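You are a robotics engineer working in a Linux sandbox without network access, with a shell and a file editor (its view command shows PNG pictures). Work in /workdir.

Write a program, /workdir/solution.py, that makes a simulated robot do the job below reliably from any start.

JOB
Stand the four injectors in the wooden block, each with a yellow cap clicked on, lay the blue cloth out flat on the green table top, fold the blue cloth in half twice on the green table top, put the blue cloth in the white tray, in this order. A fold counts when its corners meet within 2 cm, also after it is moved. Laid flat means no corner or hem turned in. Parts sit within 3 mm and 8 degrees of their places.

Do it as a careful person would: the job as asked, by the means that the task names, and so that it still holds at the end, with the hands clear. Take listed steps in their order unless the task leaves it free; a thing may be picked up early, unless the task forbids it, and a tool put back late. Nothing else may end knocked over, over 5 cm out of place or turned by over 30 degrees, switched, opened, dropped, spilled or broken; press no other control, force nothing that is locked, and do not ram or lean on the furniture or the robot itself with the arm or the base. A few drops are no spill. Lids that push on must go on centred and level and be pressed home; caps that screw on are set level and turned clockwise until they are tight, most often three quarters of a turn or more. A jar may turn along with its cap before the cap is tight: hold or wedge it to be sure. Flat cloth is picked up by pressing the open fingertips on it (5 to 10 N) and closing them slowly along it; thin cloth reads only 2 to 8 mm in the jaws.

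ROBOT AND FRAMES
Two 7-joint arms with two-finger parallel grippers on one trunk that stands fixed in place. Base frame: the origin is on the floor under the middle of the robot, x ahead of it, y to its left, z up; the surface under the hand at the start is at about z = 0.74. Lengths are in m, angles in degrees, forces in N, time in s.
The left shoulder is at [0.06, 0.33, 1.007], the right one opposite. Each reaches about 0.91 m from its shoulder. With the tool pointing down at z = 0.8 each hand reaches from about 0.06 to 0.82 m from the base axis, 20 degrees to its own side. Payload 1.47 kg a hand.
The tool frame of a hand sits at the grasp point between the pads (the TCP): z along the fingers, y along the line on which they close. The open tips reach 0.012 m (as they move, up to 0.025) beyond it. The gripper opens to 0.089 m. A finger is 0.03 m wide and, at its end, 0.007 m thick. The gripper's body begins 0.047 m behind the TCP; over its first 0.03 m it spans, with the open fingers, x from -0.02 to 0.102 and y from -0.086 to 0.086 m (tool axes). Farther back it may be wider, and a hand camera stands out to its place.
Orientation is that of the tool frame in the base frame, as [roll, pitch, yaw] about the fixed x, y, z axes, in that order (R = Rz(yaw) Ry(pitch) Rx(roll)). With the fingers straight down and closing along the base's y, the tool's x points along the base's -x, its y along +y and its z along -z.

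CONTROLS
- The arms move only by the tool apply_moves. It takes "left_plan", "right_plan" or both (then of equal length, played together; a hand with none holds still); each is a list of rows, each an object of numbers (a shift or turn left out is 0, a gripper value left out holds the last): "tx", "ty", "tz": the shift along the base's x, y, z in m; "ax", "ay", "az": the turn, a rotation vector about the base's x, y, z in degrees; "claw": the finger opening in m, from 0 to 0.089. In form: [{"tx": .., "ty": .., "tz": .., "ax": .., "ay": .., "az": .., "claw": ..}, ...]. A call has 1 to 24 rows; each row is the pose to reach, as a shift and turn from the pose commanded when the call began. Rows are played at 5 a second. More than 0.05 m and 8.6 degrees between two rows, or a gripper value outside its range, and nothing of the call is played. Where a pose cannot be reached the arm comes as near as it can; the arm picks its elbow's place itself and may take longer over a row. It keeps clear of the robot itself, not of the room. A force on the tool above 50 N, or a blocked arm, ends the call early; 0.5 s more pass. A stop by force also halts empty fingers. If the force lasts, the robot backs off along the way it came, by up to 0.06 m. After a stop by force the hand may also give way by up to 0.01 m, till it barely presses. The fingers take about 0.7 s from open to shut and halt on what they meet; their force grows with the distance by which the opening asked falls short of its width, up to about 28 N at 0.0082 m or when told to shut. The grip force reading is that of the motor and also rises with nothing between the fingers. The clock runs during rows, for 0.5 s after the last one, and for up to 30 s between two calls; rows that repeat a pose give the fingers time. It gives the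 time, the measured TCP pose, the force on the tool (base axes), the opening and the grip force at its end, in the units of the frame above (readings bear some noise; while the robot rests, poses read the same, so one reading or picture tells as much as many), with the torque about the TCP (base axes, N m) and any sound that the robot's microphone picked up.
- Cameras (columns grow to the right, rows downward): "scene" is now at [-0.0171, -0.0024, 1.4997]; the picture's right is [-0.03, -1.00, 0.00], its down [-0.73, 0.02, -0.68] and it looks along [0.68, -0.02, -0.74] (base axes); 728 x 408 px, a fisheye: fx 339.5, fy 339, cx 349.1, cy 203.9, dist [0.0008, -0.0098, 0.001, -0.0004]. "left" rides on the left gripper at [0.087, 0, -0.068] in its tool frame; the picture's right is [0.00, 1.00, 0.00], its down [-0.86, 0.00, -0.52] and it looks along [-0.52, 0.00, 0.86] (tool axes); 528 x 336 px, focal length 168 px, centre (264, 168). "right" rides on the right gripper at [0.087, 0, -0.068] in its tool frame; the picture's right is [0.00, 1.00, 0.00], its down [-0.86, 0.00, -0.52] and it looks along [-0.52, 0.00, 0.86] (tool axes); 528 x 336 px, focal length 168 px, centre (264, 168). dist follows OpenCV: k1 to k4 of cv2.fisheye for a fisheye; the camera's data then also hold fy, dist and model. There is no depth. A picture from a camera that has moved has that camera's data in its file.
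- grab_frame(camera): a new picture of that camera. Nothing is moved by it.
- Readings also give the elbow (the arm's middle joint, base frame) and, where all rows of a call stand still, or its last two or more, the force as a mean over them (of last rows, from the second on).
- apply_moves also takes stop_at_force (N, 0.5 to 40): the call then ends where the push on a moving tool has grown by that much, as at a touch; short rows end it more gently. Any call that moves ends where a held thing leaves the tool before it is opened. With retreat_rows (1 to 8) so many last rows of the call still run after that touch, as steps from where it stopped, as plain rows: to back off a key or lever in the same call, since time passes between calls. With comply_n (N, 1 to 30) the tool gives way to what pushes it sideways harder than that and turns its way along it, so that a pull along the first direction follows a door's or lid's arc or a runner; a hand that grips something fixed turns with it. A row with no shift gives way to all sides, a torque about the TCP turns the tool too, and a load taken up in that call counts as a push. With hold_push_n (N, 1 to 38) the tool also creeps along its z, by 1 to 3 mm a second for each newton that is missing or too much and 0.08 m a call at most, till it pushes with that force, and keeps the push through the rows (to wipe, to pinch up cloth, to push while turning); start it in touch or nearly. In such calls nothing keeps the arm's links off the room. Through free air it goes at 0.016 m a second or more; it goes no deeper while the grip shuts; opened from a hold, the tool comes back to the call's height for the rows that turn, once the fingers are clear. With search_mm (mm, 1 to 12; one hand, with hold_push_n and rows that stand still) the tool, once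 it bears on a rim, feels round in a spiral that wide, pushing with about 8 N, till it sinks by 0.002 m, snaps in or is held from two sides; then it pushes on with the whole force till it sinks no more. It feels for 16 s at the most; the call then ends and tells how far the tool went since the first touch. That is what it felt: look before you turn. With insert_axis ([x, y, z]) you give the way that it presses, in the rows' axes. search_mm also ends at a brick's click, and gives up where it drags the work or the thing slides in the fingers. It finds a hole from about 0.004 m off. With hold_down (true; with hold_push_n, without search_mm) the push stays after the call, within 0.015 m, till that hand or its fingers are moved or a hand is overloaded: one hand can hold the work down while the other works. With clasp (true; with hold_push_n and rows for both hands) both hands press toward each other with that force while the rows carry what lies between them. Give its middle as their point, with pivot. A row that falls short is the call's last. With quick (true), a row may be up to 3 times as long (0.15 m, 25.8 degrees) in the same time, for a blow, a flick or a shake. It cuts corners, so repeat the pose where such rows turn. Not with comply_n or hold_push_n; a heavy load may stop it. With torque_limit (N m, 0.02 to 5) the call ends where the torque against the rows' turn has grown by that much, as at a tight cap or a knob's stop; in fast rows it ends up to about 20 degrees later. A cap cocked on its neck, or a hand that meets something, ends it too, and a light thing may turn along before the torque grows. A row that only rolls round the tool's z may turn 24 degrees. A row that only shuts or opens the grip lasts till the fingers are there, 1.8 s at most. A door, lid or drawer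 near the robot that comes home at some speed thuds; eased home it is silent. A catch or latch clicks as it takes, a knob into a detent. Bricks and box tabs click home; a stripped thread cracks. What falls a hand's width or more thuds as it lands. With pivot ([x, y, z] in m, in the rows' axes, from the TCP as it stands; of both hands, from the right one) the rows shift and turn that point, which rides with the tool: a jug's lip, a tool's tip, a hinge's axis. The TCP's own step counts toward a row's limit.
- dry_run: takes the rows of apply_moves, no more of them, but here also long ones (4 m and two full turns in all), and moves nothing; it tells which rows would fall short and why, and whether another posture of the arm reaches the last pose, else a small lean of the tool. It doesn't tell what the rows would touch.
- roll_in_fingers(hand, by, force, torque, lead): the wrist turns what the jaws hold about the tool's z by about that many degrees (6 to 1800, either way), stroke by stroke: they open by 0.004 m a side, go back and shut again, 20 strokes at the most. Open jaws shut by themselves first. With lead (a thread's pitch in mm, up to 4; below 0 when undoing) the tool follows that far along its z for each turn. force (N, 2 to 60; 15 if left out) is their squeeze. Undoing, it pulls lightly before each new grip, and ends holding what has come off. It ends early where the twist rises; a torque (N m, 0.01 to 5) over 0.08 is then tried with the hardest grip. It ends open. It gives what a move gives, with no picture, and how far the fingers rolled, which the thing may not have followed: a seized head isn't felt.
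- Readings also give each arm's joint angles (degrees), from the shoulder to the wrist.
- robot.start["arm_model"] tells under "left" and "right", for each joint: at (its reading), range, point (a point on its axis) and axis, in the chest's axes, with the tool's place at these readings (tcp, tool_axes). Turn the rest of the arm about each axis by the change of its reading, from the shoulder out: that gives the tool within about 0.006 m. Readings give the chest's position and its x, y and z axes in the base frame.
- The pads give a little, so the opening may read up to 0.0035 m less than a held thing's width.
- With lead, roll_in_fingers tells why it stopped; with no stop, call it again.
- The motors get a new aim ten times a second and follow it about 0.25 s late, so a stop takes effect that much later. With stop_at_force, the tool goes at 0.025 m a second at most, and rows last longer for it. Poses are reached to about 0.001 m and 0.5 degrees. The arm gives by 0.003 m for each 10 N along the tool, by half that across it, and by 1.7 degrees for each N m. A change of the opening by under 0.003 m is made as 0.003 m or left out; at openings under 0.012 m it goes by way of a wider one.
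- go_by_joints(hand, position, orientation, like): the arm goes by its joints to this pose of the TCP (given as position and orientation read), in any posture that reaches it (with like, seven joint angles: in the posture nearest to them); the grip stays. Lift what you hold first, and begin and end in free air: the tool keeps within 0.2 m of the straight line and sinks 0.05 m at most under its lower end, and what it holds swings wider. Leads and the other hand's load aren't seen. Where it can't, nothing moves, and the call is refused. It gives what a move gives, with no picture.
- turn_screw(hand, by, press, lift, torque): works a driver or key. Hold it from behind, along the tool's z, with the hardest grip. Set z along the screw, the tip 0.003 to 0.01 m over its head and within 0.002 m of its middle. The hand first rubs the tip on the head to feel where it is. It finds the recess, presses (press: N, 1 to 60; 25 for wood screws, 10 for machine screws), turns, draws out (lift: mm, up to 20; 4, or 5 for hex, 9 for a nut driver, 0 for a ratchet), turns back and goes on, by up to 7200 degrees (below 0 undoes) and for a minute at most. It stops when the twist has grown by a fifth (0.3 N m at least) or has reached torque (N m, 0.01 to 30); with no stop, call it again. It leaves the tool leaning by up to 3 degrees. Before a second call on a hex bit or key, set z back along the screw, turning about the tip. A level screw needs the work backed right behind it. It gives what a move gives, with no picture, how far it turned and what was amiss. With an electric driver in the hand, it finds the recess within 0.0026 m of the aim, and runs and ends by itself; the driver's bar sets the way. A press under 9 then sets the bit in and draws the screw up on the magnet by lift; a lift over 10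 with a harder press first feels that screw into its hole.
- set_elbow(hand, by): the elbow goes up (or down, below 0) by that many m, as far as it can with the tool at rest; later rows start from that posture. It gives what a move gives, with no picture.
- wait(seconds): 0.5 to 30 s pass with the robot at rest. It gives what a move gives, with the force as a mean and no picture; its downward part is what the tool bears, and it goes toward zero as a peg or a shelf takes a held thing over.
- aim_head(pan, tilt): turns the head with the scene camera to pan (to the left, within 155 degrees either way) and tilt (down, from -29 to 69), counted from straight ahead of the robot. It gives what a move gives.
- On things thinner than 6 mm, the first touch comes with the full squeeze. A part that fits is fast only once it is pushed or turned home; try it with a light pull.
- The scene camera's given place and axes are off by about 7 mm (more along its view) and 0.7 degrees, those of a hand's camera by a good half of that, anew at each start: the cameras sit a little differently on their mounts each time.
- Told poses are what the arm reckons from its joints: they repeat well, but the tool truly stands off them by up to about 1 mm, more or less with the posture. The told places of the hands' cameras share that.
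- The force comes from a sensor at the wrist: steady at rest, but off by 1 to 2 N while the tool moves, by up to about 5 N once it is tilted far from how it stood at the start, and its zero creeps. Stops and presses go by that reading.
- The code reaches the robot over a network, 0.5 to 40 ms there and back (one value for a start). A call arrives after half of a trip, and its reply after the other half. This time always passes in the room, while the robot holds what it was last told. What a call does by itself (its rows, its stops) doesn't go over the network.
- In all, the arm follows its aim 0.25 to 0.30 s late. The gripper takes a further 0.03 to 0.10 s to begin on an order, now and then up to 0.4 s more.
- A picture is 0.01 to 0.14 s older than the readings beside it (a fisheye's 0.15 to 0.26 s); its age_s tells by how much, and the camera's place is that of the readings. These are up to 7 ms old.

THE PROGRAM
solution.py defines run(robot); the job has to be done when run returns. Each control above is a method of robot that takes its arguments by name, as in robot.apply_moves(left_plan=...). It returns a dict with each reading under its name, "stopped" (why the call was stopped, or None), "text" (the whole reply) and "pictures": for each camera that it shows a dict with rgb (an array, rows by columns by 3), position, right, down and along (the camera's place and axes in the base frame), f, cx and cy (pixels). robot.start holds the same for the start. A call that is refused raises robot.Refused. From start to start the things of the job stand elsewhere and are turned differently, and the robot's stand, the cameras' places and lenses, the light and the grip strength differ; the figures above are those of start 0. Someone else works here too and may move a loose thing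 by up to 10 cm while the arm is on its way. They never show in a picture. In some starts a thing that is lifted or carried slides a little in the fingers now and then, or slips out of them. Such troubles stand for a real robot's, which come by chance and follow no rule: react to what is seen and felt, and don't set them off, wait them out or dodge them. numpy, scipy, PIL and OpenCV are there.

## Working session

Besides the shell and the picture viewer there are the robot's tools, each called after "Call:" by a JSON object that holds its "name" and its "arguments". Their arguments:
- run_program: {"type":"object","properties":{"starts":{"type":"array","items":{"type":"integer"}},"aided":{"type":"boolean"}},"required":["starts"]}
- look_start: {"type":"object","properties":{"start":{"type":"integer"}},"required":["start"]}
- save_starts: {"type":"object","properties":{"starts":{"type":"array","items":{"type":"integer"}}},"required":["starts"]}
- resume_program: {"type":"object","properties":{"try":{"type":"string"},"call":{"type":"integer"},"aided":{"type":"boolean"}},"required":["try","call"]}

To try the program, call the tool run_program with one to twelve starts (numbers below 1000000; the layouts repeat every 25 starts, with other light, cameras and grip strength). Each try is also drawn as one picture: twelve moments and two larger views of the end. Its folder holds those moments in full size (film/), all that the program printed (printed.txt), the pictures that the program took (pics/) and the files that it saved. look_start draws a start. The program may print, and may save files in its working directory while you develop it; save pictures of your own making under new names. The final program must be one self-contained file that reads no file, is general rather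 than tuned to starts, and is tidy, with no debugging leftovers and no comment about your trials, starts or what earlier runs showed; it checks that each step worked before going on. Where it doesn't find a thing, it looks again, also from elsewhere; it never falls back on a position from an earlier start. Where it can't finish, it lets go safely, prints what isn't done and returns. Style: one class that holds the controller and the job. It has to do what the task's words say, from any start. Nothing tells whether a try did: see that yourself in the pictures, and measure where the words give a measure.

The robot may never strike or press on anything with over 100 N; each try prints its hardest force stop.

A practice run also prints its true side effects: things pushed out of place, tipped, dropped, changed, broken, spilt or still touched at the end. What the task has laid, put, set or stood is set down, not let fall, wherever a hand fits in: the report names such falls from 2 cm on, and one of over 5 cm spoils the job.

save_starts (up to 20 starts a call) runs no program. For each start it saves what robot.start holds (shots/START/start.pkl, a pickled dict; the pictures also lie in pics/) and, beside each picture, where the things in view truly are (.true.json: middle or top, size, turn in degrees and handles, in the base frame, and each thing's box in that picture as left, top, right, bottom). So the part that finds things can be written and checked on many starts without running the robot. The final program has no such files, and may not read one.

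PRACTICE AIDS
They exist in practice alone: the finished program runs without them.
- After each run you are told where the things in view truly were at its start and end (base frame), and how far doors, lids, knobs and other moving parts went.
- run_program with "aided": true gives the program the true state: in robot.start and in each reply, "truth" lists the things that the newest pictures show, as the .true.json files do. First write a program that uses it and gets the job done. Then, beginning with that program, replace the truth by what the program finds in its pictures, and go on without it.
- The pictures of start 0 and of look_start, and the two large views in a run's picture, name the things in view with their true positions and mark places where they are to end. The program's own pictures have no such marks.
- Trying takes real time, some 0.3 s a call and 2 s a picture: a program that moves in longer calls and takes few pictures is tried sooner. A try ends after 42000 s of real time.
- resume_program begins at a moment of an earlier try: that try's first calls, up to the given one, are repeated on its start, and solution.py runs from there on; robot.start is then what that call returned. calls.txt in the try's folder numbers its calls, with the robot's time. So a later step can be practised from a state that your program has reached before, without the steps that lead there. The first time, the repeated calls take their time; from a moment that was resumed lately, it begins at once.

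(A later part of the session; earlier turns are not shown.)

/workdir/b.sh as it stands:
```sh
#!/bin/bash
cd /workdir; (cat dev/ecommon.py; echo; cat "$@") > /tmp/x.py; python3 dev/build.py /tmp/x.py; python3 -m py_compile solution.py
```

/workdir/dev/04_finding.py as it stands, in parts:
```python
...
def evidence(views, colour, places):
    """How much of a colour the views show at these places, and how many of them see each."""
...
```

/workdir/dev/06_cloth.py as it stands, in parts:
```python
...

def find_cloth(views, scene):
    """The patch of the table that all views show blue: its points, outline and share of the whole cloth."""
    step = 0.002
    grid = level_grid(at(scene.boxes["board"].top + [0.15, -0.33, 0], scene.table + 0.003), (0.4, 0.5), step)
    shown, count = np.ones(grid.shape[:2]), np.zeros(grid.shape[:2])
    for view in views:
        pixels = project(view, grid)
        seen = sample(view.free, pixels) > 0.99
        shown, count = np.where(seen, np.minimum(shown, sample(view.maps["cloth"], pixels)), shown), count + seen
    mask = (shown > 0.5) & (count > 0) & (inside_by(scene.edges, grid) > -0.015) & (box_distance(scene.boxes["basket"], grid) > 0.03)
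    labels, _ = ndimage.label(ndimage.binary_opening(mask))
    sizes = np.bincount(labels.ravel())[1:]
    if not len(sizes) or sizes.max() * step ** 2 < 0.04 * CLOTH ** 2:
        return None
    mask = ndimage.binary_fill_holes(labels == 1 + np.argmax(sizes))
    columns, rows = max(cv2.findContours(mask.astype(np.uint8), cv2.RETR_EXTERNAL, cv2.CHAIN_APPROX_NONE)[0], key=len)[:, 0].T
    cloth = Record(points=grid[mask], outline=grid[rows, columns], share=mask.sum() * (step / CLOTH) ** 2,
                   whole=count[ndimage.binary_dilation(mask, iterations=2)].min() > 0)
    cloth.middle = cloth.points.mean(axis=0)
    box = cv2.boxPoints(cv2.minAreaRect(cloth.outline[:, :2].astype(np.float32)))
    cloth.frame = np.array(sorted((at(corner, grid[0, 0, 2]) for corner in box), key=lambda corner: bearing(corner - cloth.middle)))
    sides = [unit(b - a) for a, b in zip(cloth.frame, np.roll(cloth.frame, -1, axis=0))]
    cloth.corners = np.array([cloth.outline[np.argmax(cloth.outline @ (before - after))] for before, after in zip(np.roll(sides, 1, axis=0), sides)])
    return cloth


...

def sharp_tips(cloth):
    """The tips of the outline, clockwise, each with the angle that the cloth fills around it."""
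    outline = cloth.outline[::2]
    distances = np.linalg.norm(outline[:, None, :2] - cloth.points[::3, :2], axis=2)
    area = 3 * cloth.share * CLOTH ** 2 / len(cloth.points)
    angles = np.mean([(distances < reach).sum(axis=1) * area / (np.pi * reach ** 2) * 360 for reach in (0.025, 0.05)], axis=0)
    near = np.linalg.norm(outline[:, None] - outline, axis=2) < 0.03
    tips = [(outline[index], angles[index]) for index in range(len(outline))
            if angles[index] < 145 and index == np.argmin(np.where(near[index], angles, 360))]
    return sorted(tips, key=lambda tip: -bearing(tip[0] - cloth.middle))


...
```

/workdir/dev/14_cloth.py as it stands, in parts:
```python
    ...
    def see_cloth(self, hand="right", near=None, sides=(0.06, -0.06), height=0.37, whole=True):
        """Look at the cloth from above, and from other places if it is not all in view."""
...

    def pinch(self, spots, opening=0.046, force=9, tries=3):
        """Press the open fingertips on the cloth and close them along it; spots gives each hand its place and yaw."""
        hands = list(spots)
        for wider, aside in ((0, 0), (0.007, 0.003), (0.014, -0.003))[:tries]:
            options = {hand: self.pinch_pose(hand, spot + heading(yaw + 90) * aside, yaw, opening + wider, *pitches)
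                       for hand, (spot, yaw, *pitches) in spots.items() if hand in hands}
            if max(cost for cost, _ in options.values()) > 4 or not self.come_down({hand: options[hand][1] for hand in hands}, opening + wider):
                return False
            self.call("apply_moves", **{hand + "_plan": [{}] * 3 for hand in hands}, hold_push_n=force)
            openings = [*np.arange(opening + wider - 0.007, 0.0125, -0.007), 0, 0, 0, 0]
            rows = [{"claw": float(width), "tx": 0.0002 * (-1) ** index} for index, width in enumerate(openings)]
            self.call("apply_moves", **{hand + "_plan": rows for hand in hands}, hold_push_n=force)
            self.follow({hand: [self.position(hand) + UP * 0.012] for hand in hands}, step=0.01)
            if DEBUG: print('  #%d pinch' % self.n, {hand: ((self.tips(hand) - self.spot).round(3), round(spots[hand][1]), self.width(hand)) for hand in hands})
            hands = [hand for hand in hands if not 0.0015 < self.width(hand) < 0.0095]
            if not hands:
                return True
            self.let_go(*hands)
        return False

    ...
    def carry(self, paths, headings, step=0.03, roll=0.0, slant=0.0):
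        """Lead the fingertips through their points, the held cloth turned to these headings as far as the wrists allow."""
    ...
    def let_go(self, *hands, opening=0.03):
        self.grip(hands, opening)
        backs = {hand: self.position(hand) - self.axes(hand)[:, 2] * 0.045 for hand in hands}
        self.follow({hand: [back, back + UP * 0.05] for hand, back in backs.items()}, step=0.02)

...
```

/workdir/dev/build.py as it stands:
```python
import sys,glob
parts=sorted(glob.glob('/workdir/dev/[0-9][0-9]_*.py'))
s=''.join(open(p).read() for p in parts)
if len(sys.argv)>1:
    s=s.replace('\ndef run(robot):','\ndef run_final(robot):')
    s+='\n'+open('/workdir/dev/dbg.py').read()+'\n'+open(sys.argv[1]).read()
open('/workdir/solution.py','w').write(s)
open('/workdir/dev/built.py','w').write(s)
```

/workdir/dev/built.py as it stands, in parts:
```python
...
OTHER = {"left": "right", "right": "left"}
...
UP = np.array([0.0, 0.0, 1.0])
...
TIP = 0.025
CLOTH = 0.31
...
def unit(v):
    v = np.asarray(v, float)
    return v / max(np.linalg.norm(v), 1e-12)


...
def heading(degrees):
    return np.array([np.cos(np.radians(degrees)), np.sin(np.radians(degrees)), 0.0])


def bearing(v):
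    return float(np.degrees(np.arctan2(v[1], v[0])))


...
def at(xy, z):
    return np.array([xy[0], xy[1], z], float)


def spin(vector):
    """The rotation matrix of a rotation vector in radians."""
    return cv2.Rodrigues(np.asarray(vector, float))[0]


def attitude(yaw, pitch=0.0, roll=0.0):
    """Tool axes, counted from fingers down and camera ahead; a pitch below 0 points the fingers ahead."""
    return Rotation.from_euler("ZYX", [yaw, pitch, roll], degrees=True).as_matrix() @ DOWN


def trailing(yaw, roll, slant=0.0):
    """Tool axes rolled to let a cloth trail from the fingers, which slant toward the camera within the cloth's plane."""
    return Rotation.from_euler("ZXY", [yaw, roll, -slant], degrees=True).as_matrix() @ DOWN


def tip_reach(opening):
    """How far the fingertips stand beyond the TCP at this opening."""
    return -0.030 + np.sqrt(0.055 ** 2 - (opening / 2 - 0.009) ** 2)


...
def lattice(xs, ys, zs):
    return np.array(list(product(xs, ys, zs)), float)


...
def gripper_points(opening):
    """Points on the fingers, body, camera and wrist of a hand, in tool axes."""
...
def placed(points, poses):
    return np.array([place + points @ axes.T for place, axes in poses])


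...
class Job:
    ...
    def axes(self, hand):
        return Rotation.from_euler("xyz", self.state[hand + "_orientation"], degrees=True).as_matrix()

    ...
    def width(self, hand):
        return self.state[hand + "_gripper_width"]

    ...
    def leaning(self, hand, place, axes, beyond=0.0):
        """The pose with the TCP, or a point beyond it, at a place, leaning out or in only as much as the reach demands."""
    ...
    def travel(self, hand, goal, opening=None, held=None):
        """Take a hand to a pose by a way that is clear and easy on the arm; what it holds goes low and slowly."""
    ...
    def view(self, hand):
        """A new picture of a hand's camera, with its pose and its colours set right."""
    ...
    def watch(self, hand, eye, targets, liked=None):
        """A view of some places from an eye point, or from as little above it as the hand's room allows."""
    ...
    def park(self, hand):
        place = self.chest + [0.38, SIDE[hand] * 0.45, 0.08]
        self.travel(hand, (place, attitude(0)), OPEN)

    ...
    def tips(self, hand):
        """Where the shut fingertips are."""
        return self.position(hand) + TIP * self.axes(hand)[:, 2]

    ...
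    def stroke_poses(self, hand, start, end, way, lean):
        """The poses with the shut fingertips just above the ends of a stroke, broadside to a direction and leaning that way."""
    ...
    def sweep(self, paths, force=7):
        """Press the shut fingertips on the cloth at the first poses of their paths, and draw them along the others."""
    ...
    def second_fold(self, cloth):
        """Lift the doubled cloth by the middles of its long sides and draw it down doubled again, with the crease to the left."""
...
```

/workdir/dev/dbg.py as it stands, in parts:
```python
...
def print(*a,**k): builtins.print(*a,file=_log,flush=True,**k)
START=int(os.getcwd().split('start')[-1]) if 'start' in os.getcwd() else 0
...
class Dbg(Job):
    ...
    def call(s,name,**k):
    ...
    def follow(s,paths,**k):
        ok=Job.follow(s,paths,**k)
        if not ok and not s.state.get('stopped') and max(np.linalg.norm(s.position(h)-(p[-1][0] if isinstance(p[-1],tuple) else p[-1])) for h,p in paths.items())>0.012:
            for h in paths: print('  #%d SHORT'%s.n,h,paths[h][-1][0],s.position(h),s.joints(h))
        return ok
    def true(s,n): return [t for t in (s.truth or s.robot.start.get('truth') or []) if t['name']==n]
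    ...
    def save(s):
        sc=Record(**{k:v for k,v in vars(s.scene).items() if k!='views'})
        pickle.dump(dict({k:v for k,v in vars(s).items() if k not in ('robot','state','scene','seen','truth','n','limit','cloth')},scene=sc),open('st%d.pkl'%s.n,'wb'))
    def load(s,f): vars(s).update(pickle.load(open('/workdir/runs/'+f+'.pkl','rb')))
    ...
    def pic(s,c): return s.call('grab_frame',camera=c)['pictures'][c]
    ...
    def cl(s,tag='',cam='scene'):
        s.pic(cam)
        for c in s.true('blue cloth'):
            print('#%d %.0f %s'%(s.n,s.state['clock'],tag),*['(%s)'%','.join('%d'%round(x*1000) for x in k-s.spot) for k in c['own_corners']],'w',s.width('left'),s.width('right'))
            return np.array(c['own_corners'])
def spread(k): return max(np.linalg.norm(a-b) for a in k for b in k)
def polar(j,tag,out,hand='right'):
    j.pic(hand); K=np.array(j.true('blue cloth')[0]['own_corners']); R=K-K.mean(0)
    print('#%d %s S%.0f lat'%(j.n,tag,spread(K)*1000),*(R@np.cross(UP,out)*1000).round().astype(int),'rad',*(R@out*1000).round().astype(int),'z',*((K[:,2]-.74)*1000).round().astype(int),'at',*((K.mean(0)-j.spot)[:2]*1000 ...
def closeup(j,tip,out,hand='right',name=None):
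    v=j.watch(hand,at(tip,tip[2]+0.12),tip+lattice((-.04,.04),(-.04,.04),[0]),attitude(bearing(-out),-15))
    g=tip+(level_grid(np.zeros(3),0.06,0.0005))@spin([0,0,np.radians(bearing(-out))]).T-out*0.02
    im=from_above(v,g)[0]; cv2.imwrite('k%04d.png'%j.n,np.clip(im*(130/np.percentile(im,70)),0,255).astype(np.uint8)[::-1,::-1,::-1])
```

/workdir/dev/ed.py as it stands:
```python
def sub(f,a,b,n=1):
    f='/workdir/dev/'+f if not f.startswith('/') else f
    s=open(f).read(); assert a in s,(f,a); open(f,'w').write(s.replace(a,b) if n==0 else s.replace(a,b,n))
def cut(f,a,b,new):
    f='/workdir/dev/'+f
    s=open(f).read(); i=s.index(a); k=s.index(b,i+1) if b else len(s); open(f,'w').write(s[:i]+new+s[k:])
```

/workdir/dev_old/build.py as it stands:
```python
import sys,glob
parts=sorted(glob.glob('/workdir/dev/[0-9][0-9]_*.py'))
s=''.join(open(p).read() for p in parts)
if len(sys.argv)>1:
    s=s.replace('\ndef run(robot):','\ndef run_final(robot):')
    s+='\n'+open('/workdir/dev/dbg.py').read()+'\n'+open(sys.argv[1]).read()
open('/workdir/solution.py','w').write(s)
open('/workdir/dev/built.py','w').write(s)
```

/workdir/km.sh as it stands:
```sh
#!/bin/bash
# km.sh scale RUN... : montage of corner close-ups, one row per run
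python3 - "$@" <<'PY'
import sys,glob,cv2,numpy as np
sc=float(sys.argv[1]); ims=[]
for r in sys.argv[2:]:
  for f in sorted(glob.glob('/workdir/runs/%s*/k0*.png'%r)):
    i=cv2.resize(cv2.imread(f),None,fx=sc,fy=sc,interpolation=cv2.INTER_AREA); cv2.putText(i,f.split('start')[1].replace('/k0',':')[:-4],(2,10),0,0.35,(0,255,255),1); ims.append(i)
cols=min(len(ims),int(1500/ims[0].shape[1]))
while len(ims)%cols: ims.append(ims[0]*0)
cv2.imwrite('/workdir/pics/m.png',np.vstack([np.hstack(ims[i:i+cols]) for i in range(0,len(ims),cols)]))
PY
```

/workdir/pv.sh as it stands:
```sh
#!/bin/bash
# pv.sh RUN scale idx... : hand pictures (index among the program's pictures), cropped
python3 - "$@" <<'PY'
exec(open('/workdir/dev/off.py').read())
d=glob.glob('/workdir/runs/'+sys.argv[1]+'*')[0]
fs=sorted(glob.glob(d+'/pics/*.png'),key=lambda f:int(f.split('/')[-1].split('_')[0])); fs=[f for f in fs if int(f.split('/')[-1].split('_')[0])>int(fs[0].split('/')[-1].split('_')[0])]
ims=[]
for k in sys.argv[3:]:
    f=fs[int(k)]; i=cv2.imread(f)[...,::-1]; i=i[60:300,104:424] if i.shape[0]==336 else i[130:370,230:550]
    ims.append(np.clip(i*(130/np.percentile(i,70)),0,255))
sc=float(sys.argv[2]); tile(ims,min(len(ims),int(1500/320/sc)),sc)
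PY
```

Call:
{"name": "resume_program", "arguments": {"try": "041_start126", "call": 200, "aided": true}}

```text
start 126: the program ran to its end; ended at 541 s after 58 calls; force stops 0; side effects: none; picture: runs/042_start126/film.png
truly, at the start (base frame, m): tested injector middle [0.57, 0.344, 0.802], turned -90.0 degrees; tested injector middle [0.57, 0.298, 0.802], turned -90.0 degrees; tested injector middle [0.57, 0.252, 0.802], turned -90.0 degrees; tested injector middle [0.57, 0.206, 0.802], turned -90.0 degrees; yellow dust cap middle [0.528, 0.278, 0.759], turned -95.0 degrees; yellow dust cap middle [0.524, 0.373, 0.759], turned 161.0 degrees; yellow dust cap middle [0.529, 0.33, 0.759], turned 143.0 degrees; yellow dust cap middle [0.407, 0.355, 0.759], turned 63.0 degrees; blue cloth middle [0.413, -0.366, 0.757], its own corners [[0.519, -0.292, 0.741], [0.479, -0.402, 0.741], [0.343, -0.378, 0.741], [0.331, -0.284, 0.741]], 29% lying open; green table top top [0.67, 0.09, 0.74], turned -90.0 degrees; cloth tray top [0.74, 0.275, 0.744], turned -90.0 degrees; carrying block middle [0.472, 0.275, 0.777], turned -90.0 degrees; injector board middle [0.48, 0.275, 0.77], turned -90.0 degrees; red peg middle [0.685, -0.255, 0.746], turned -4.0 degrees; yellow peg middle [0.685, -0.305, 0.746], turned 5.0 degrees
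truly, at the end (base frame, m): tested injector middle [0.57, 0.344, 0.802], turned -90.0 degrees; tested injector middle [0.57, 0.298, 0.802], turned -90.0 degrees; tested injector middle [0.57, 0.252, 0.802], turned -90.0 degrees; tested injector middle [0.57, 0.206, 0.802], turned -90.0 degrees; yellow dust cap middle [0.528, 0.278, 0.759], turned -95.0 degrees; yellow dust cap middle [0.524, 0.373, 0.759], turned 161.0 degrees; yellow dust cap middle [0.529, 0.33, 0.759], turned 143.0 degrees; yellow dust cap middle [0.407, 0.355, 0.759], turned 63.0 degrees; blue cloth middle [0.483, -0.079, 0.745], its own corners [[0.408, -0.152, 0.742], [0.406, -0.15, 0.752], [0.411, -0.15, 0.741], [0.426, -0.167, 0.741]], 27% lying open; green table top top [0.67, 0.09, 0.74], turned -90.0 degrees; cloth tray top [0.74, 0.275, 0.744], turned -90.0 degrees; red peg middle [0.685, -0.255, 0.746], turned -4.0 degrees; yellow peg middle [0.685, -0.305, 0.746], turned 5.0 degrees; orange t-shirt middle [0.463, 0.555, 0.783], its own corners (two of the hem, then the upper outer ends) [[0.344, 0.555, 0.749], [0.502, 0.571, 0.745], [0.364, 0.44, 0.756], [0.385, 0.636, 0.749]], the middle of its top edge [0.591, 0.484, 0.746], 14% lying open; laundry tray middle [0.47, 0.547, 0.762], turned -90.0 degrees; carrying block middle [0.472, 0.275, 0.777], turned -90.0 degrees
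```

```bash
cd /workdir; cat runs/042*/log.txt | cut -c1-200; ./km.sh 1 042
```

```text
#6 450s CLOTH 0.281 0.27 0.758 (-113,-59,2) (-111,-58,8) (-109,-60,1) (-95,-87,1)
  #8 TEXT right hand out of reach, approached as far as the arm can: row 1
#11 start S34 lat -9 -9 -6 24 rad 2 0 -1 0 z 2 8 1 1 at -107 -66
#16  shut 0.044 S23 lat -3 -4 -3 11 rad 4 0 2 -6 z 8 18 1 1 at -97 -72
  #20 TEXT right hand out of reach, approached as far as the arm can: row 1
#23 open S33 lat -9 -9 -5 23 rad 2 0 -1 -1 z 3 10 1 1 at -102 -74
  #27 STOP apply_moves stopped in row 2 (right hand): the held thing left the tool; the commanded pose is now the measured one
#28  shut 0.080 S32 lat -9 -8 -6 23 rad 2 0 0 -1 z 4 10 1 1 at -101 -74
  #32 TEXT right hand out of reach, approached as far as the arm can: row 1
#35 open S34 lat -10 -9 -5 24 rad 2 0 0 -2 z 2 9 1 1 at -99 -78
#40  shut 0.051 S22 lat -4 -5 -2 11 rad 5 3 2 -9 z 6 11 1 1 at -87 -86
  #44 TEXT right hand out of reach, approached as far as the arm can: row 1
#47 open S34 lat -8 -10 -4 22 rad 3 2 -1 -4 z 3 10 1 1 at -90 -89
#52  shut 0.024 S26 lat 4 -8 2 2 rad 4 2 2 -9 z 5 24 1 2 at -76 -96
#58 open S28 lat -5 -7 -5 17 rad 3 4 -1 -5 z 2 12 1 1 at -78 -105
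```

View /workdir/pics/m.png

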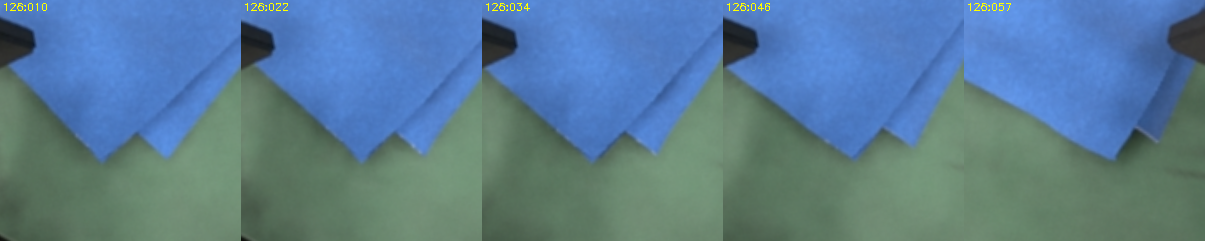

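```bash
cd /workdir && grep -n "def gripper_points" -B3 -A24 dev/0*.py | cut -d- -f3- | cut -c1-190; cat > dev/r7.py <<'EOF'
exec(open('dev/off.py').read())
from scipy.spatial import cKDTree
def gap(y1,y2,p1,p2,o1,o2,d):
    B=[]
    for s,y,p,o in ((1,y1,p1,o1),(-1,y2,p2,o2)):
        ax=attitude(y,p); B.append(placed(gripper_points(o),[(np.array([0,s*d/2,0])-ax[:,2]*tip_reach(o),ax)])[0])
    return cKDTree(B[0]).query(B[1])[0].min()
for y1,y2 in ((90,-90),(45,-45),(45,-90),(45,-135),(60,-90),(60,-60)):
    for o1,o2 in ((.06,.06),(.06,0),(.03,.03)):
        print(y1,y2,o1,o2,[round(gap(y1,y2,p,p,o1,o2,0.125)*1000) for p in (0,10,20,28)])
EOF
python3 dev/r7.py
```

```text
@lru_cache(maxsize=None)
dev/05_planning.py:9:def gripper_points(opening):
    """Points on the fingers, body, camera and wrist of a hand, in tool axes."""
    profile = [(0, 7, 15), (4, 7, 15), (8, 7, 15), (13, 12, 15), (21, 12, 15), (29, 12, 15), (38, 13, 15),
               (45, 17, 14), (52, 26, 10), (58, 35, 9), (65, 45, 9), (80, 38, 9)]
    fingers = [(part * wide, side * (opening / 2 + out), tip_reach(opening) - back)
               for back, thick, wide in np.array(profile) / 1000 for side in (1, -1) for out in (0, thick)
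               for part in (-1, -0.5, 0, 0.5, 1)]
    ring = np.array([heading(angle) for angle in range(0, 360, 18)])
    square = ring / np.abs(ring).max(axis=1, keepdims=True)
    return np.vstack([fingers, lattice(np.linspace(-0.024, 0.026, 5), np.linspace(-0.051, 0.051, 9), [-0.047]),
                      *[square * [wide, 0.052, 0] - UP * back for wide, back in ((0.029, 0.065), (0.032, 0.085), (0.037, 0.12))],
                      *[ring * wide - UP * back for wide, back in ((0.05, 0.16), (0.05, 0.21), (0.065, 0.26), (0.065, 0.31))],
                      lattice([-0.06, -0.045], [-0.02, 0, 0.02], [-0.072, -0.093, -0.115]),
                      lattice([0.068, 0.083, 0.098], np.linspace(-0.022, 0.022, 4), [-0.058, -0.09]),
                      lattice([0.112], [-0.022, 0, 0.022], [-0.08])])


def obstacles(scene, *left_out):
    """What a hand must keep clear of: each with its distance function and its bounds."""
    boxes = {name: box for name, box in scene.boxes.items() if not any(box is other for other in left_out)}
    solid = [box for name, box in boxes.items() if name not in ("rack", "board")] + scene.heaps
    solid += rack_parts(boxes["rack"]) if "rack" in boxes else []
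    if "board" in boxes:
        solid.append(make_box(boxes["board"].top - UP * 0.001, boxes["board"].yaw, SIZES["board"]))
    if "basket" in boxes:
90 -90 0.06 0.06 [1, 39, 76, 99]
90 -90 0.06 0 [4, 40, 77, 101]
90 -90 0.03 0.03 [1, 40, 78, 99]
45 -45 0.06 0.06 [3, 22, 38, 51]
45 -45 0.06 0 [5, 37, 54, 66]
45 -45 0.03 0.03 [3, 37, 56, 70]
45 -90 0.06 0.06 [10, 38, 69, 77]
45 -90 0.06 0 [10, 38, 70, 77]
45 -90 0.03 0.03 [10, 39, 71, 87]
45 -135 0.06 0.06 [3, 45, 62, 64]
45 -135 0.06 0 [5, 45, 63, 76]
45 -135 0.03 0.03 [3, 46, 64, 76]
60 -90 0.06 0.06 [7, 35, 69, 82]
60 -90 0.06 0 [7, 36, 70, 84]
60 -90 0.03 0.03 [7, 36, 72, 89]
60 -60 0.06 0.06 [1, 31, 62, 65]
60 -60 0.06 0 [4, 31, 63, 84]
60 -60 0.03 0.03 [1, 32, 65, 80]
```

```bash
cd /workdir && python3 - <<'PY'
exec(open('dev/ed.py').read())
f='14_cloth.py'
sub(f,'''            self.call("apply_moves", **{hand + "_plan": [{}] * 3 for hand in hands}, hold_push_n=force)
            openings = [*np.arange(opening + wider - 0.007, 0.0125, -0.007), 0, 0, 0, 0]
            rows = [{"claw": float(width), "tx": 0.0002 * (-1) ** index} for index, width in enumerate(openings)]
            self.call("apply_moves", **{hand + "_plan": rows for hand in hands}, hold_push_n=force)
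''','''            self.gather(hands, force)
''')
sub(f,'''    def pinch(self, spots, opening=0.046, force=9, tries=3):
''','''    def gather(self, hands, force):
        """Press the open fingertips down, and close them slowly along what they rest on."""
        self.call("apply_moves", **{hand + "_plan": [{}] * 3 for hand in hands}, hold_push_n=force)
        for _ in range(4):
            openings = [*np.arange(min(map(self.width, hands)) - 0.007, 0.0125, -0.007), 0, 0, 0, 0]
            rows = [{"claw": float(width), "tx": 0.0002 * (-1) ** index} for index, width in enumerate(openings)]
            if not self.call("apply_moves", **{hand + "_plan": rows for hand in hands}, hold_push_n=force)["stopped"]:
                break

    def pinch(self, spots, opening=0.046, force=9, tries=3, thickest=0.0095):
''')
sub(f,"< self.width(hand) < 0.0095]","< self.width(hand) < thickest]")
PY
cat > dev/e25.py <<'EOF'
FROM={126:200,125:337,132:256,139:243,135:393,128:275,133:328,138:352}
def run(robot):
    j=Dbg(robot); j.load('041_start%d/st%d'%(START,FROM[START])); j.scene.views=[]; L='left'
    try:
        c=j.see_cloth(); K=np.array(j.true('blue cloth')[0]['own_corners']); out=unit(at(K.mean(0)-c.middle,0)); side=np.cross(UP,out)
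        K=polar(j,'start',out); j.park('right'); m=K.mean(0); lat=(K-m)@side; tip=at(m+side*(lat.max()+lat.min())/2,0.74)
        j.pinch({L:(tip-out*0.02,bearing(-out))},0.088,8,1,0.02); polar(j,'pinched',out,L); j.facing={L:0}
        j.carry({L:[tip-out*0.05+UP*0.08,tip-out*0.12+UP*0.25]},{L:bearing(-out)}); polar(j,'hang',out,'scene'); j.pic(L)
        t=j.scene.boxes['tray']; way=heading(t.yaw+45); end=at(t.top,0.744)-way*0.09
        j.carry({L:[end+[0.05,-0.12,0.26]]+[end+way*s+UP*h for s,h in ((0.14,0.25),(0.14,0.18))]},{L:t.yaw+45}); polar(j,'touch',-way,'scene'); j.pic(L)
        j.carry({L:[end+way*s+UP*h for s,h in ((0.08,0.14),(0.04,0.08),(0.01,0.03),(0,0.008))]},{L:t.yaw+45},0.02); polar(j,'laid',-way,L)
        j.let_go(L,opening=0.04); K=polar(j,'free',-way,L); closeup(j,K.mean(0),-way,L)
    except Exception:
        import traceback; print(traceback.format_exc())
EOF
./b.sh dev/e25.py
```

```text
(no output)
```

Call:
{"name": "resume_program", "arguments": {"try": "041_start126", "call": 200, "aided": true}}

```text
start 126: the program ran to its end; ended at 488 s after 28 calls; force stops 0; side effects: none; picture: runs/043_start126/film.png
truly, at the start (base frame, m): tested injector middle [0.57, 0.344, 0.802], turned -90.0 degrees; tested injector middle [0.57, 0.298, 0.802], turned -90.0 degrees; tested injector middle [0.57, 0.252, 0.802], turned -90.0 degrees; tested injector middle [0.57, 0.206, 0.802], turned -90.0 degrees; yellow dust cap middle [0.528, 0.278, 0.759], turned -95.0 degrees; yellow dust cap middle [0.524, 0.373, 0.759], turned 161.0 degrees; yellow dust cap middle [0.529, 0.33, 0.759], turned 143.0 degrees; yellow dust cap middle [0.407, 0.355, 0.759], turned 63.0 degrees; blue cloth middle [0.413, -0.366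, 0.757], its own corners [[0.519, -0.292, 0.741], [0.479, -0.402, 0.741], [0.343, -0.378, 0.741], [0.331, -0.284, 0.741]], 29% lying open; green table top top [0.67, 0.09, 0.74], turned -90.0 degrees; cloth tray top [0.74, 0.275, 0.744], turned -90.0 degrees; carrying block middle [0.472, 0.275, 0.777], turned -90.0 degrees; injector board middle [0.48, 0.275, 0.77], turned -90.0 degrees; red peg middle [0.685, -0.255, 0.746], turned -4.0 degrees; yellow peg middle [0.685, -0.305, 0.746], turned 5.0 degrees
truly, at the end (base frame, m): tested injector middle [0.57, 0.344, 0.802], turned -90.0 degrees; tested injector middle [0.57, 0.298, 0.802], turned -90.0 degrees; tested injector middle [0.57, 0.252, 0.802], turned -90.0 degrees; tested injector middle [0.57, 0.206, 0.802], turned -90.0 degrees; blue cloth middle [0.728, 0.27, 0.758], its own corners [[0.672, 0.186, 0.754], [0.664, 0.196, 0.759], [0.672, 0.192, 0.751], [0.68, 0.183, 0.753]], 20% lying open; green table top top [0.67, 0.09, 0.74], turned -90.0 degrees; white tray middle [0.74, 0.275, 0.751], turned -90.0 degrees; injector board middle [0.48, 0.275, 0.77], turned -90.0 degrees; carrying block middle [0.472, 0.275, 0.777], turned -90.0 degrees; red peg middle [0.685, -0.255, 0.746], turned -4.0 degrees; peg tin middle [0.795, -0.275, 0.755], turned 0.0 degrees; yellow peg middle [0.685, -0.305, 0.746], turned 5.0 degrees; folded orange t-shirt middle [0.793, 0.541, 0.769], turned -89.0 degrees
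```

```bash
cd /workdir; cat runs/043*/log.txt | cut -c1-200; ./pv.sh 043 0.9 2 3 4 5 6 7 8 9
```

```text
#6 450s CLOTH 0.281 0.27 0.758 (-113,-59,2) (-111,-58,8) (-109,-60,1) (-95,-87,1)
#7 start S34 lat -9 -9 -6 24 rad 2 0 -1 0 z 2 8 1 1 at -107 -66
  #13 pinch {'left': (array([-0.086, -0.063,  0.007]), 30, 0.0051)}
#14 pinched S9 lat -1 -1 1 2 rad 2 -3 2 -2 z 31 34 26 26 at -96 -69
#16 hang S9 lat 0 -2 0 1 rad 2 -2 2 -2 z 274 277 269 269 at -9 -18
#19 touch S9 lat -1 -2 1 2 rad 3 -2 1 -2 z 204 208 200 200 at 273 352
#22 laid S10 lat 0 -2 1 1 rad 3 -3 2 -3 z 35 39 30 29 at 179 254
#25 free S21 lat 2 -10 -2 10 rad 2 1 -2 -1 z 14 19 11 13 at 181 239
```

View /workdir/pics/m.png

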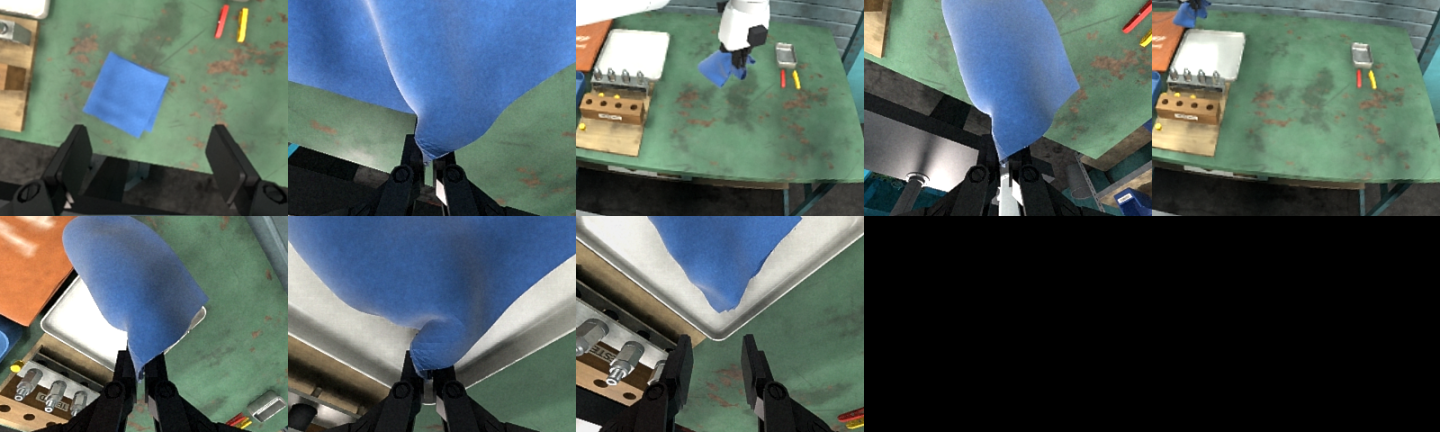

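```bash
cd /workdir && ls runs/043_start126/film | tr '\n' ' '; python3 - <<'PY'
import cv2,glob,numpy as np
i=cv2.imread('runs/043_start126/film.png'); print(i.shape)
cv2.imwrite('pics/m.png',cv2.resize(i,None,fx=0.75,fy=0.75,interpolation=cv2.INTER_AREA))
PY
```

```text
00_442s.png 01_442s.png 02_467s.png 03_467s.png 04_467s.png 05_472s.png 06_472s.png 07_477s.png 08_477s.png 09_477s.png 10_488s.png 11_488s.png (1000, 1280, 3)
```

View /workdir/pics/m.png

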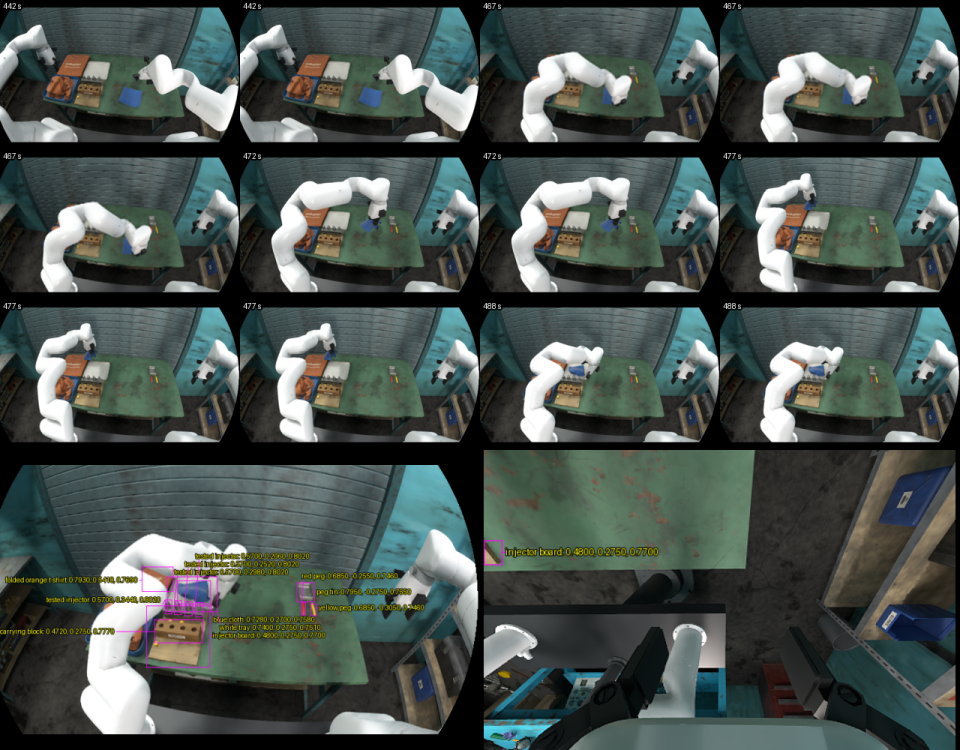

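```bash
cd /workdir && python3 - <<'PY'
import json,glob,pickle
for s in (0,1,4,6,13):
    for f in glob.glob('shots/%d/pics/*scene*.true.json'%s):
        d=json.load(open(f)); d=d if isinstance(d,list) else d.get('things',d)
        for t in d:
            if 'table' in t['name']: print(s,t)
        if s==0: print([t['name'] for t in d])
print(pickle.load(open('shots/0/start.pkl','rb'))['arm_model']['right']['range'])
PY
grep -n "def table_edges" -A26 dev/04_finding.py | cut -d- -f2- | cut -c1-170; python3 - <<'PY'
import cv2,glob,numpy as np
ims=[cv2.imread(glob.glob('/workdir/shots/%d/pics/*scene.png'%s)[0])[60:400,330:728] for s in (0,6,13)]
cv2.imwrite('/workdir/pics/m.png',np.hstack(ims))
PY
```

```text
0 {'name': 'green table top', 'top': [0.62, 0.24, 0.74], 'size': [1.2, 0.68], 'yaw': -90.0}
['tested injector', 'tested injector', 'tested injector', 'tested injector', 'yellow dust cap', 'yellow dust cap', 'yellow dust cap', 'yellow dust cap', 'blue cloth', 'green table top', 'cloth tray', 'carrying block', 'injector board', 'orange t-shirt', 'laundry tray', 'white tray']
1 {'name': 'green table top', 'top': [0.67, 0.09, 0.74], 'size': [1.2, 0.68], 'yaw': -90.0}
4 {'name': 'green table top', 'top': [0.77, 0.19, 0.74], 'size': [1.2, 0.68], 'yaw': -90.0}
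6 {'name': 'green table top', 'top': [0.57, 0.09, 0.74], 'size': [1.2, 0.68], 'yaw': -90.0}
13 {'name': 'green table top', 'top': [0.77, 0.04, 0.74], 'size': [1.2, 0.68], 'yaw': -90.0}
[[-175.0, 175.0], [-116.0, 118.0], [-175.0, 175.0], [-3.0, 181.0], [-175.0, 175.0], [-95.0, 178.0], [-175.0, 175.0]]
102:def table_edges(views, middle):
    """The lines (normal and offset) that bound the green top in front and on the right."""
    grid = level_grid(middle, (0.55, 0.9), 0.004)
    green = ndimage.binary_opening(evidence(views, "green", grid)[0] > 0.45, iterations=2)
    labels, count = ndimage.label(green)
    if count == 0:
        raise Trouble("the green table top is not in view")
    largest = green & (np.bincount(labels[green])[labels] > 150)
    corners = cv2.boxPoints(cv2.minAreaRect(grid[largest][:, :2].astype(np.float32))).astype(float)
    normals = np.array([unit(a + b - 2 * corners.mean(axis=0)) for a, b in zip(corners, np.roll(corners, 1, axis=0))])
    return np.column_stack([normals, (normals * corners).sum(axis=1)])[normals.sum(axis=1) < 0]


def inside_by(edges, places):
    """How far places lie inside the table's edges."""
    return (edges[:, 2] - np.asarray(places)[..., :2] @ edges[:, :2].T).min(axis=-1)


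def prepare(view, scene):
    """Work out for each pixel how far it can see, and whether an injector would stand out there."""
    directions = rays(view, np.dstack(np.indices(view.free.shape)[::-1]))
    view.directions = directions / np.linalg.norm(directions, axis=-1, keepdims=True)
    depths = {name: entry_depth(make_box(box.top + UP * 0.001, box.yaw, 2 * box.half + 0.003), view.place, view.directions)
              for name, box in scene.boxes.items() if name != "board"}
    rack = scene.boxes["rack"]
    solid = [entry_depth(box, view.place, view.directions) for box in (scene.boxes["board"], *rack_parts(rack))]
    view.depth = np.minimum.reduce([depths["block"], depths["basket"], *solid]).clip(0, 9).astype(np.float32)
```

View /workdir/pics/m.png

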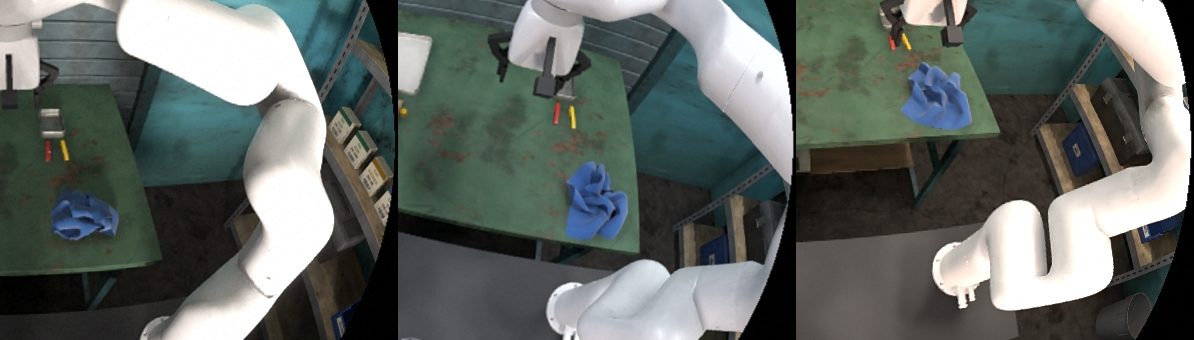

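```bash
cd /workdir && grep -n "def evidence" -A12 dev/02_pictures.py | cut -c1-150; cp dev/15_folding.py dev/old_15_folding.txt; python3 - <<'PY'
exec(open('dev/ed.py').read())
f='06_cloth.py'
sub(f,"def find_cloth(views, scene):","def find_cloth(views, scene, beyond=0.015):")
sub(f,"[0.15, -0.33, 0], scene.table + 0.003), (0.4, 0.5), step)","[0.15, -0.38, 0], scene.table + 0.003), (0.4, 0.56), step)")
sub(f,"(inside_by(scene.edges, grid) > -0.015)","(inside_by(scene.edges, grid) > -beyond)")
sub(f,"def sharp_tips(cloth):",'''def right_end(cloth):
    """The near corner of a strip's right end, and the heading of that end."""
    near, far = (cloth.outline[np.argmax(cloth.outline @ heading(angle))] for angle in (-135, -50))
    return near, bearing(far - near)


def sharp_tips(cloth):''')
sub('04_finding.py',"def inside_by(edges, places):",'''def sharpened(edge, views, near):
    """An edge of the table, moved to where close views show it beside a place."""
    normal, offsets = at(edge, 0), np.arange(-0.04, 0.04, 0.001)
    line = near + normal * inside_by(edge[None], near) + np.outer(np.arange(-0.1, 0.1, 0.004), np.cross(UP, normal))
    green = evidence(views, "green", line[:, None] + np.outer(offsets, normal))[0].mean(axis=0)
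    return edge + [0, 0, offsets[np.argmin(ndimage.gaussian_filter1d(green, 2, order=1))]]


def inside_by(edges, places):''')
PY
cat > dev/e26.py <<'EOF'
FROM={126:176,125:311,127:239,132:232,139:219,133:304,138:326,129:320,135:314}
def run(robot):
    j=Dbg(robot); j.load('041_start%d/st%d'%(START,FROM[START])); j.scene.views=[]; R='right'; sc=j.scene; T=sc.table
    try:
        c=j.see_cloth(); normal=at(sc.edges[np.argmin(sc.edges[:,1])],0); i=np.argmin(sc.edges[:,1])
        brink=c.middle+normal*inside_by(sc.edges[[i]],c.middle)
        v=j.watch(R,brink+[0,0.02,0.25],brink+lattice((-.1,.1),(-.1,.1),[0]),attitude(0,-15)); e=sharpened(sc.edges[i],[v],brink); print('edge',sc.edges[i],e); sc.edges[i]=e
        brink=c.middle+normal*inside_by(sc.edges[[i]],c.middle); print(brink)
        near,yaw=right_end(c); start=near+heading(yaw)*CLOTH/4-normal*0.05
        j.sweep({R:j.stroke_poses(R,start,brink-normal*0.02,normal,0)},5)
        v=j.watch(R,brink+[0,-0.02,0.25],brink+lattice((-.1,.1),(-.1,.1),[0]),attitude(0,-15)); j.cl('over',R)
        near,yaw=right_end(find_cloth([v],sc,0.06)); print('end',(near-j.spot)*1000,yaw)
        tip=at(near+heading(yaw)*CLOTH/4+heading(yaw+90)*0.022,T+0.002); axes=trailing(yaw,55); n=axes[:,1]*np.sign(axes[2,1]); print('inside',inside_by(sc.edges,tip))
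        place=tip-TIP*axes[:,2]; opened=place+n*0.025-UP*0.022
        j.travel(R,(opened+normal*0.06+UP*0.08,axes),0.05); j.follow({R:[opened+normal*0.06,opened+normal*0.06,opened]},step=0.015,stop_at_force=8)
        j.call('apply_moves',right_plan=[dict(zip(('tx','ty','tz','claw'),map(float,np.r_[(place-opened)*p,0.05*(1-p)]))) for p in (.125,.25,.375,.5,.625,.75,1,1,1,1)]); j.cl('held',R)
        goal=j.spot+[0.04,-0.12,0]
        pose=lambda p,yaw,roll:j.leaning(R,p,trailing(yaw,roll),TIP)
        j.follow({R:[pose(tip+[0,0.01,0.06],yaw,45),pose(tip+[0,0.08,0.2],yaw,15),pose(tip+[0,0.2,0.32],0,0),pose(goal+[0,-0.03,0.31],0,0)]},step=0.025); j.cl('hang'); j.cl('hang',R)
        j.follow({R:[pose(goal+[0,0.17,0.135],0,10)]},step=0.015); v=j.view(R); j.cl('half'); c=find_cloth([v],sc); near,yaw=right_end(c); print('end',(near-j.spot)*1000,yaw)
        tip=at(near+heading(yaw)*CLOTH/4+heading(yaw+90)*0.022,T)
        j.follow({R:[pose(tip+heading(yaw+90)*s+UP*h,yaw,r) for s,h,r in ((0.1,0.11,30),(0.06,0.075,45),(0.025,0.04,50),(0,0.016,50))]},step=0.015); j.cl('laid',R)
        j.let_go(R,opening=0.014); j.cl('free',R); c=j.see_cloth(); out=heading(yaw-135); K=polar(j,'end',out); closeup(j,K.mean(0),out)
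    except Exception:
        import traceback; print(traceback.format_exc())
EOF
./b.sh dev/e26.py
```

```text
(no output)
```

Call:
{"name": "resume_program", "arguments": {"try": "041_start126", "call": 176, "aided": true}}

```text
start 126: the program ran to its end; ended at 469 s after 47 calls; force stops 0; side effects: none; picture: runs/044_start126/film.png
truly, at the start (base frame, m): tested injector middle [0.57, 0.344, 0.802], turned -90.0 degrees; tested injector middle [0.57, 0.298, 0.802], turned -90.0 degrees; tested injector middle [0.57, 0.252, 0.802], turned -90.0 degrees; tested injector middle [0.57, 0.206, 0.802], turned -90.0 degrees; yellow dust cap middle [0.528, 0.278, 0.759], turned -95.0 degrees; yellow dust cap middle [0.524, 0.373, 0.759], turned 161.0 degrees; yellow dust cap middle [0.529, 0.33, 0.759], turned 143.0 degrees; yellow dust cap middle [0.407, 0.355, 0.759], turned 63.0 degrees; blue cloth middle [0.413, -0.366, 0.757], its own corners [[0.519, -0.292, 0.741], [0.479, -0.402, 0.741], [0.343, -0.378, 0.741], [0.331, -0.284, 0.741]], 29% lying open; green table top top [0.67, 0.09, 0.74], turned -90.0 degrees; cloth tray top [0.74, 0.275, 0.744], turned -90.0 degrees; carrying block middle [0.472, 0.275, 0.777], turned -90.0 degrees; injector board middle [0.48, 0.275, 0.77], turned -90.0 degrees; red peg middle [0.685, -0.255, 0.746], turned -4.0 degrees; yellow peg middle [0.685, -0.305, 0.746], turned 5.0 degrees
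truly, at the end (base frame, m): tested injector middle [0.57, 0.344, 0.802], turned -90.0 degrees; tested injector middle [0.57, 0.298, 0.802], turned -90.0 degrees; tested injector middle [0.57, 0.252, 0.802], turned -90.0 degrees; tested injector middle [0.57, 0.206, 0.802], turned -90.0 degrees; yellow dust cap middle [0.528, 0.278, 0.759], turned -95.0 degrees; yellow dust cap middle [0.524, 0.373, 0.759], turned 161.0 degrees; yellow dust cap middle [0.529, 0.33, 0.759], turned 143.0 degrees; yellow dust cap middle [0.407, 0.355, 0.759], turned 63.0 degrees; blue cloth middle [0.515, -0.083, 0.747], its own corners [[0.468, -0.119, 0.744], [0.451, -0.157, 0.741], [0.434, -0.133, 0.741], [0.442, -0.154, 0.741]], 25% lying open; green table top top [0.67, 0.09, 0.74], turned -90.0 degrees; cloth tray top [0.74, 0.275, 0.744], turned -90.0 degrees; red peg middle [0.685, -0.255, 0.746], turned -4.0 degrees; yellow peg middle [0.685, -0.305, 0.746], turned 5.0 degrees; orange t-shirt middle [0.463, 0.555, 0.783], its own corners (two of the hem, then the upper outer ends) [[0.344, 0.555, 0.749], [0.502, 0.571, 0.745], [0.364, 0.44, 0.756], [0.385, 0.636, 0.749]], the middle of its top edge [0.591, 0.484, 0.746], 14% lying open; peg tin middle [0.795, -0.275, 0.755], turned 0.0 degrees; laundry tray middle [0.47, 0.547, 0.762], turned -90.0 degrees
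```

```bash
cd /workdir; cat runs/044*/log.txt | cut -c1-200; ./pv.sh 044 0.9 3 5 6 7 8 9 10 11 12 15
```

```text
#6 386s CLOTH 0.535 0.49 0.754 (-99,-158,1) (-102,-157,6) (-101,157,11) (-102,156,5)
edge [ 0.     -1.      0.5362] [ 0.     -1.      0.5212]
[ 0.4669 -0.5212  0.743 ]
  #14 drag ('r', array([ -25., -108.]), array([ -24., -452.,    1.]), array([-0.,  2.,  5.])) 
#19 420 over (-99,-486,-24) (-101,-490,-18) (-100,-185,11) (-101,-185,5) w 0.0885 0.0888
end [ -98. -487.    3.] -1.5693548047489865
inside 0.004140429232288412
#23 433 held (-86,-474,-29) (-93,-494,-24) (-99,-196,11) (-101,-196,5) w 0.0885 0.0069
#26 439 hang (-27,-180,288) (-26,-191,304) (-50,-163,42) (-48,-171,38) w 0.0885 0.0048
#27 439 hang (-27,-179,288) (-26,-190,304) (-51,-167,42) (-49,-176,38) w 0.0885 0.0048
#31 445 half (-27,25,111) (-27,13,123) (-57,-83,1) (-49,-104,1) w 0.0885 0.0048
end [ -46. -101.    3.] -2.4540316745270783
#33 449 laid (-23,-69,4) (-38,-105,2) (-57,-83,1) (-49,-104,1) w 0.0885 0.0048
#36 452 free (-23,-69,4) (-40,-107,1) (-57,-83,1) (-49,-104,1) w 0.0885 0.0135
  #38 TEXT right hand out of reach, approached as far as the arm can: row 1
#43 463s CLOTH 0.252 0.25 0.772 (-23,-69,4) (-40,-107,1) (-57,-83,1) (-49,-104,1)
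#44 end S44 lat -3 13 -16 5 rad -29 9 6 14 z 4 1 1 1 at -42 -91
```

View /workdir/pics/m.png

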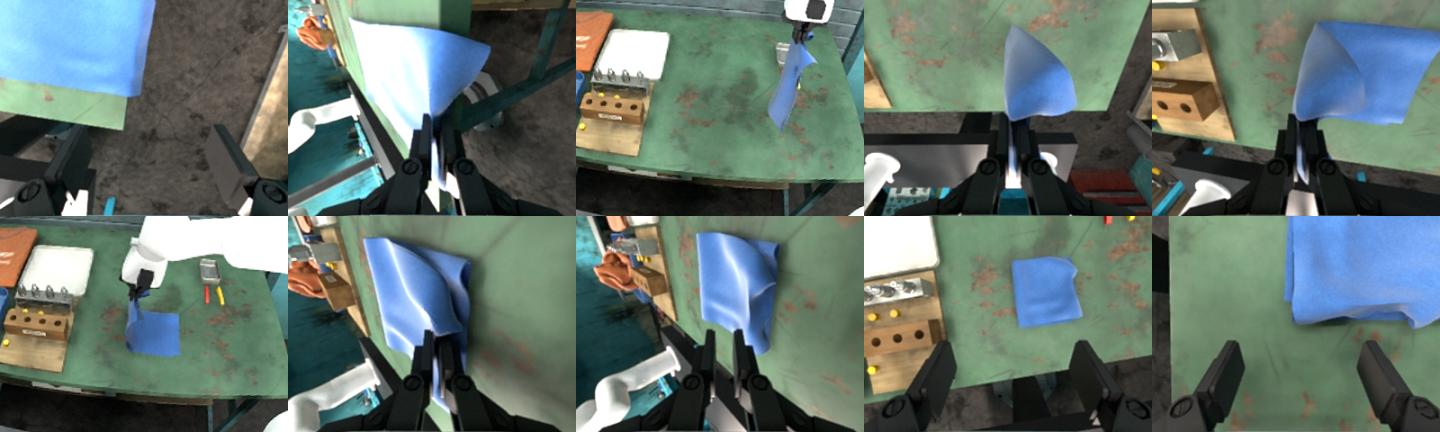

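```bash
cd /workdir && cat > dev/e27.py <<'EOF'
FROM={126:176,125:311,127:239,132:232,139:219,133:304,138:326,129:320,135:314}
def run(robot):
    j=Dbg(robot); j.load('041_start%d/st%d'%(START,FROM[START])); j.scene.views=[]
    N=int(os.getcwd().split('/')[-1].split('_')[0]); v=eval(open('/workdir/q.txt').read()).get(N,{}); j.v=dict(dict(under=0.01,force=12,opening=0.068,aside=0),**v); print(v)
    try:
        c=j.see_cloth(); K=np.array(j.true('blue cloth')[0]['own_corners']); o=np.argsort(-K[:,1]); order=sorted(o[:2],key=lambda i:-K[i,2])+sorted(o[2:],key=lambda i:K[i,2])
        def cl(tag,cam):
            if tag=='tent': return
            j.pic(cam); K=np.array(j.true('blue cloth')[0]['own_corners'])[order]; d=j.tips(OTHER[cam])-j.tips(cam)
            if tag!='end': j.tn=bearing(d)
            R=(K-K.mean(0))@spin([0,0,np.radians(j.tn)])*1000
            print('>',tag,'S%.0f'%(spread(K)*1000),'x',*R[:,0].round().astype(int),'y',*R[:,1].round().astype(int),'z',*((K[:,2]-.74)*1000).round().astype(int),j.width('left'),j.width('right'))
        j.cl=cl
        e=j.second_fold(c); cl('end','right'); j.save()
    except Exception:
        import traceback; print(traceback.format_exc())
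EOF
echo "{46:dict(opening=0.062),47:dict(opening=0.074),48:dict(force=6)}" > q.txt; ./b.sh dev/e27.py
```

```text
(no output)
```

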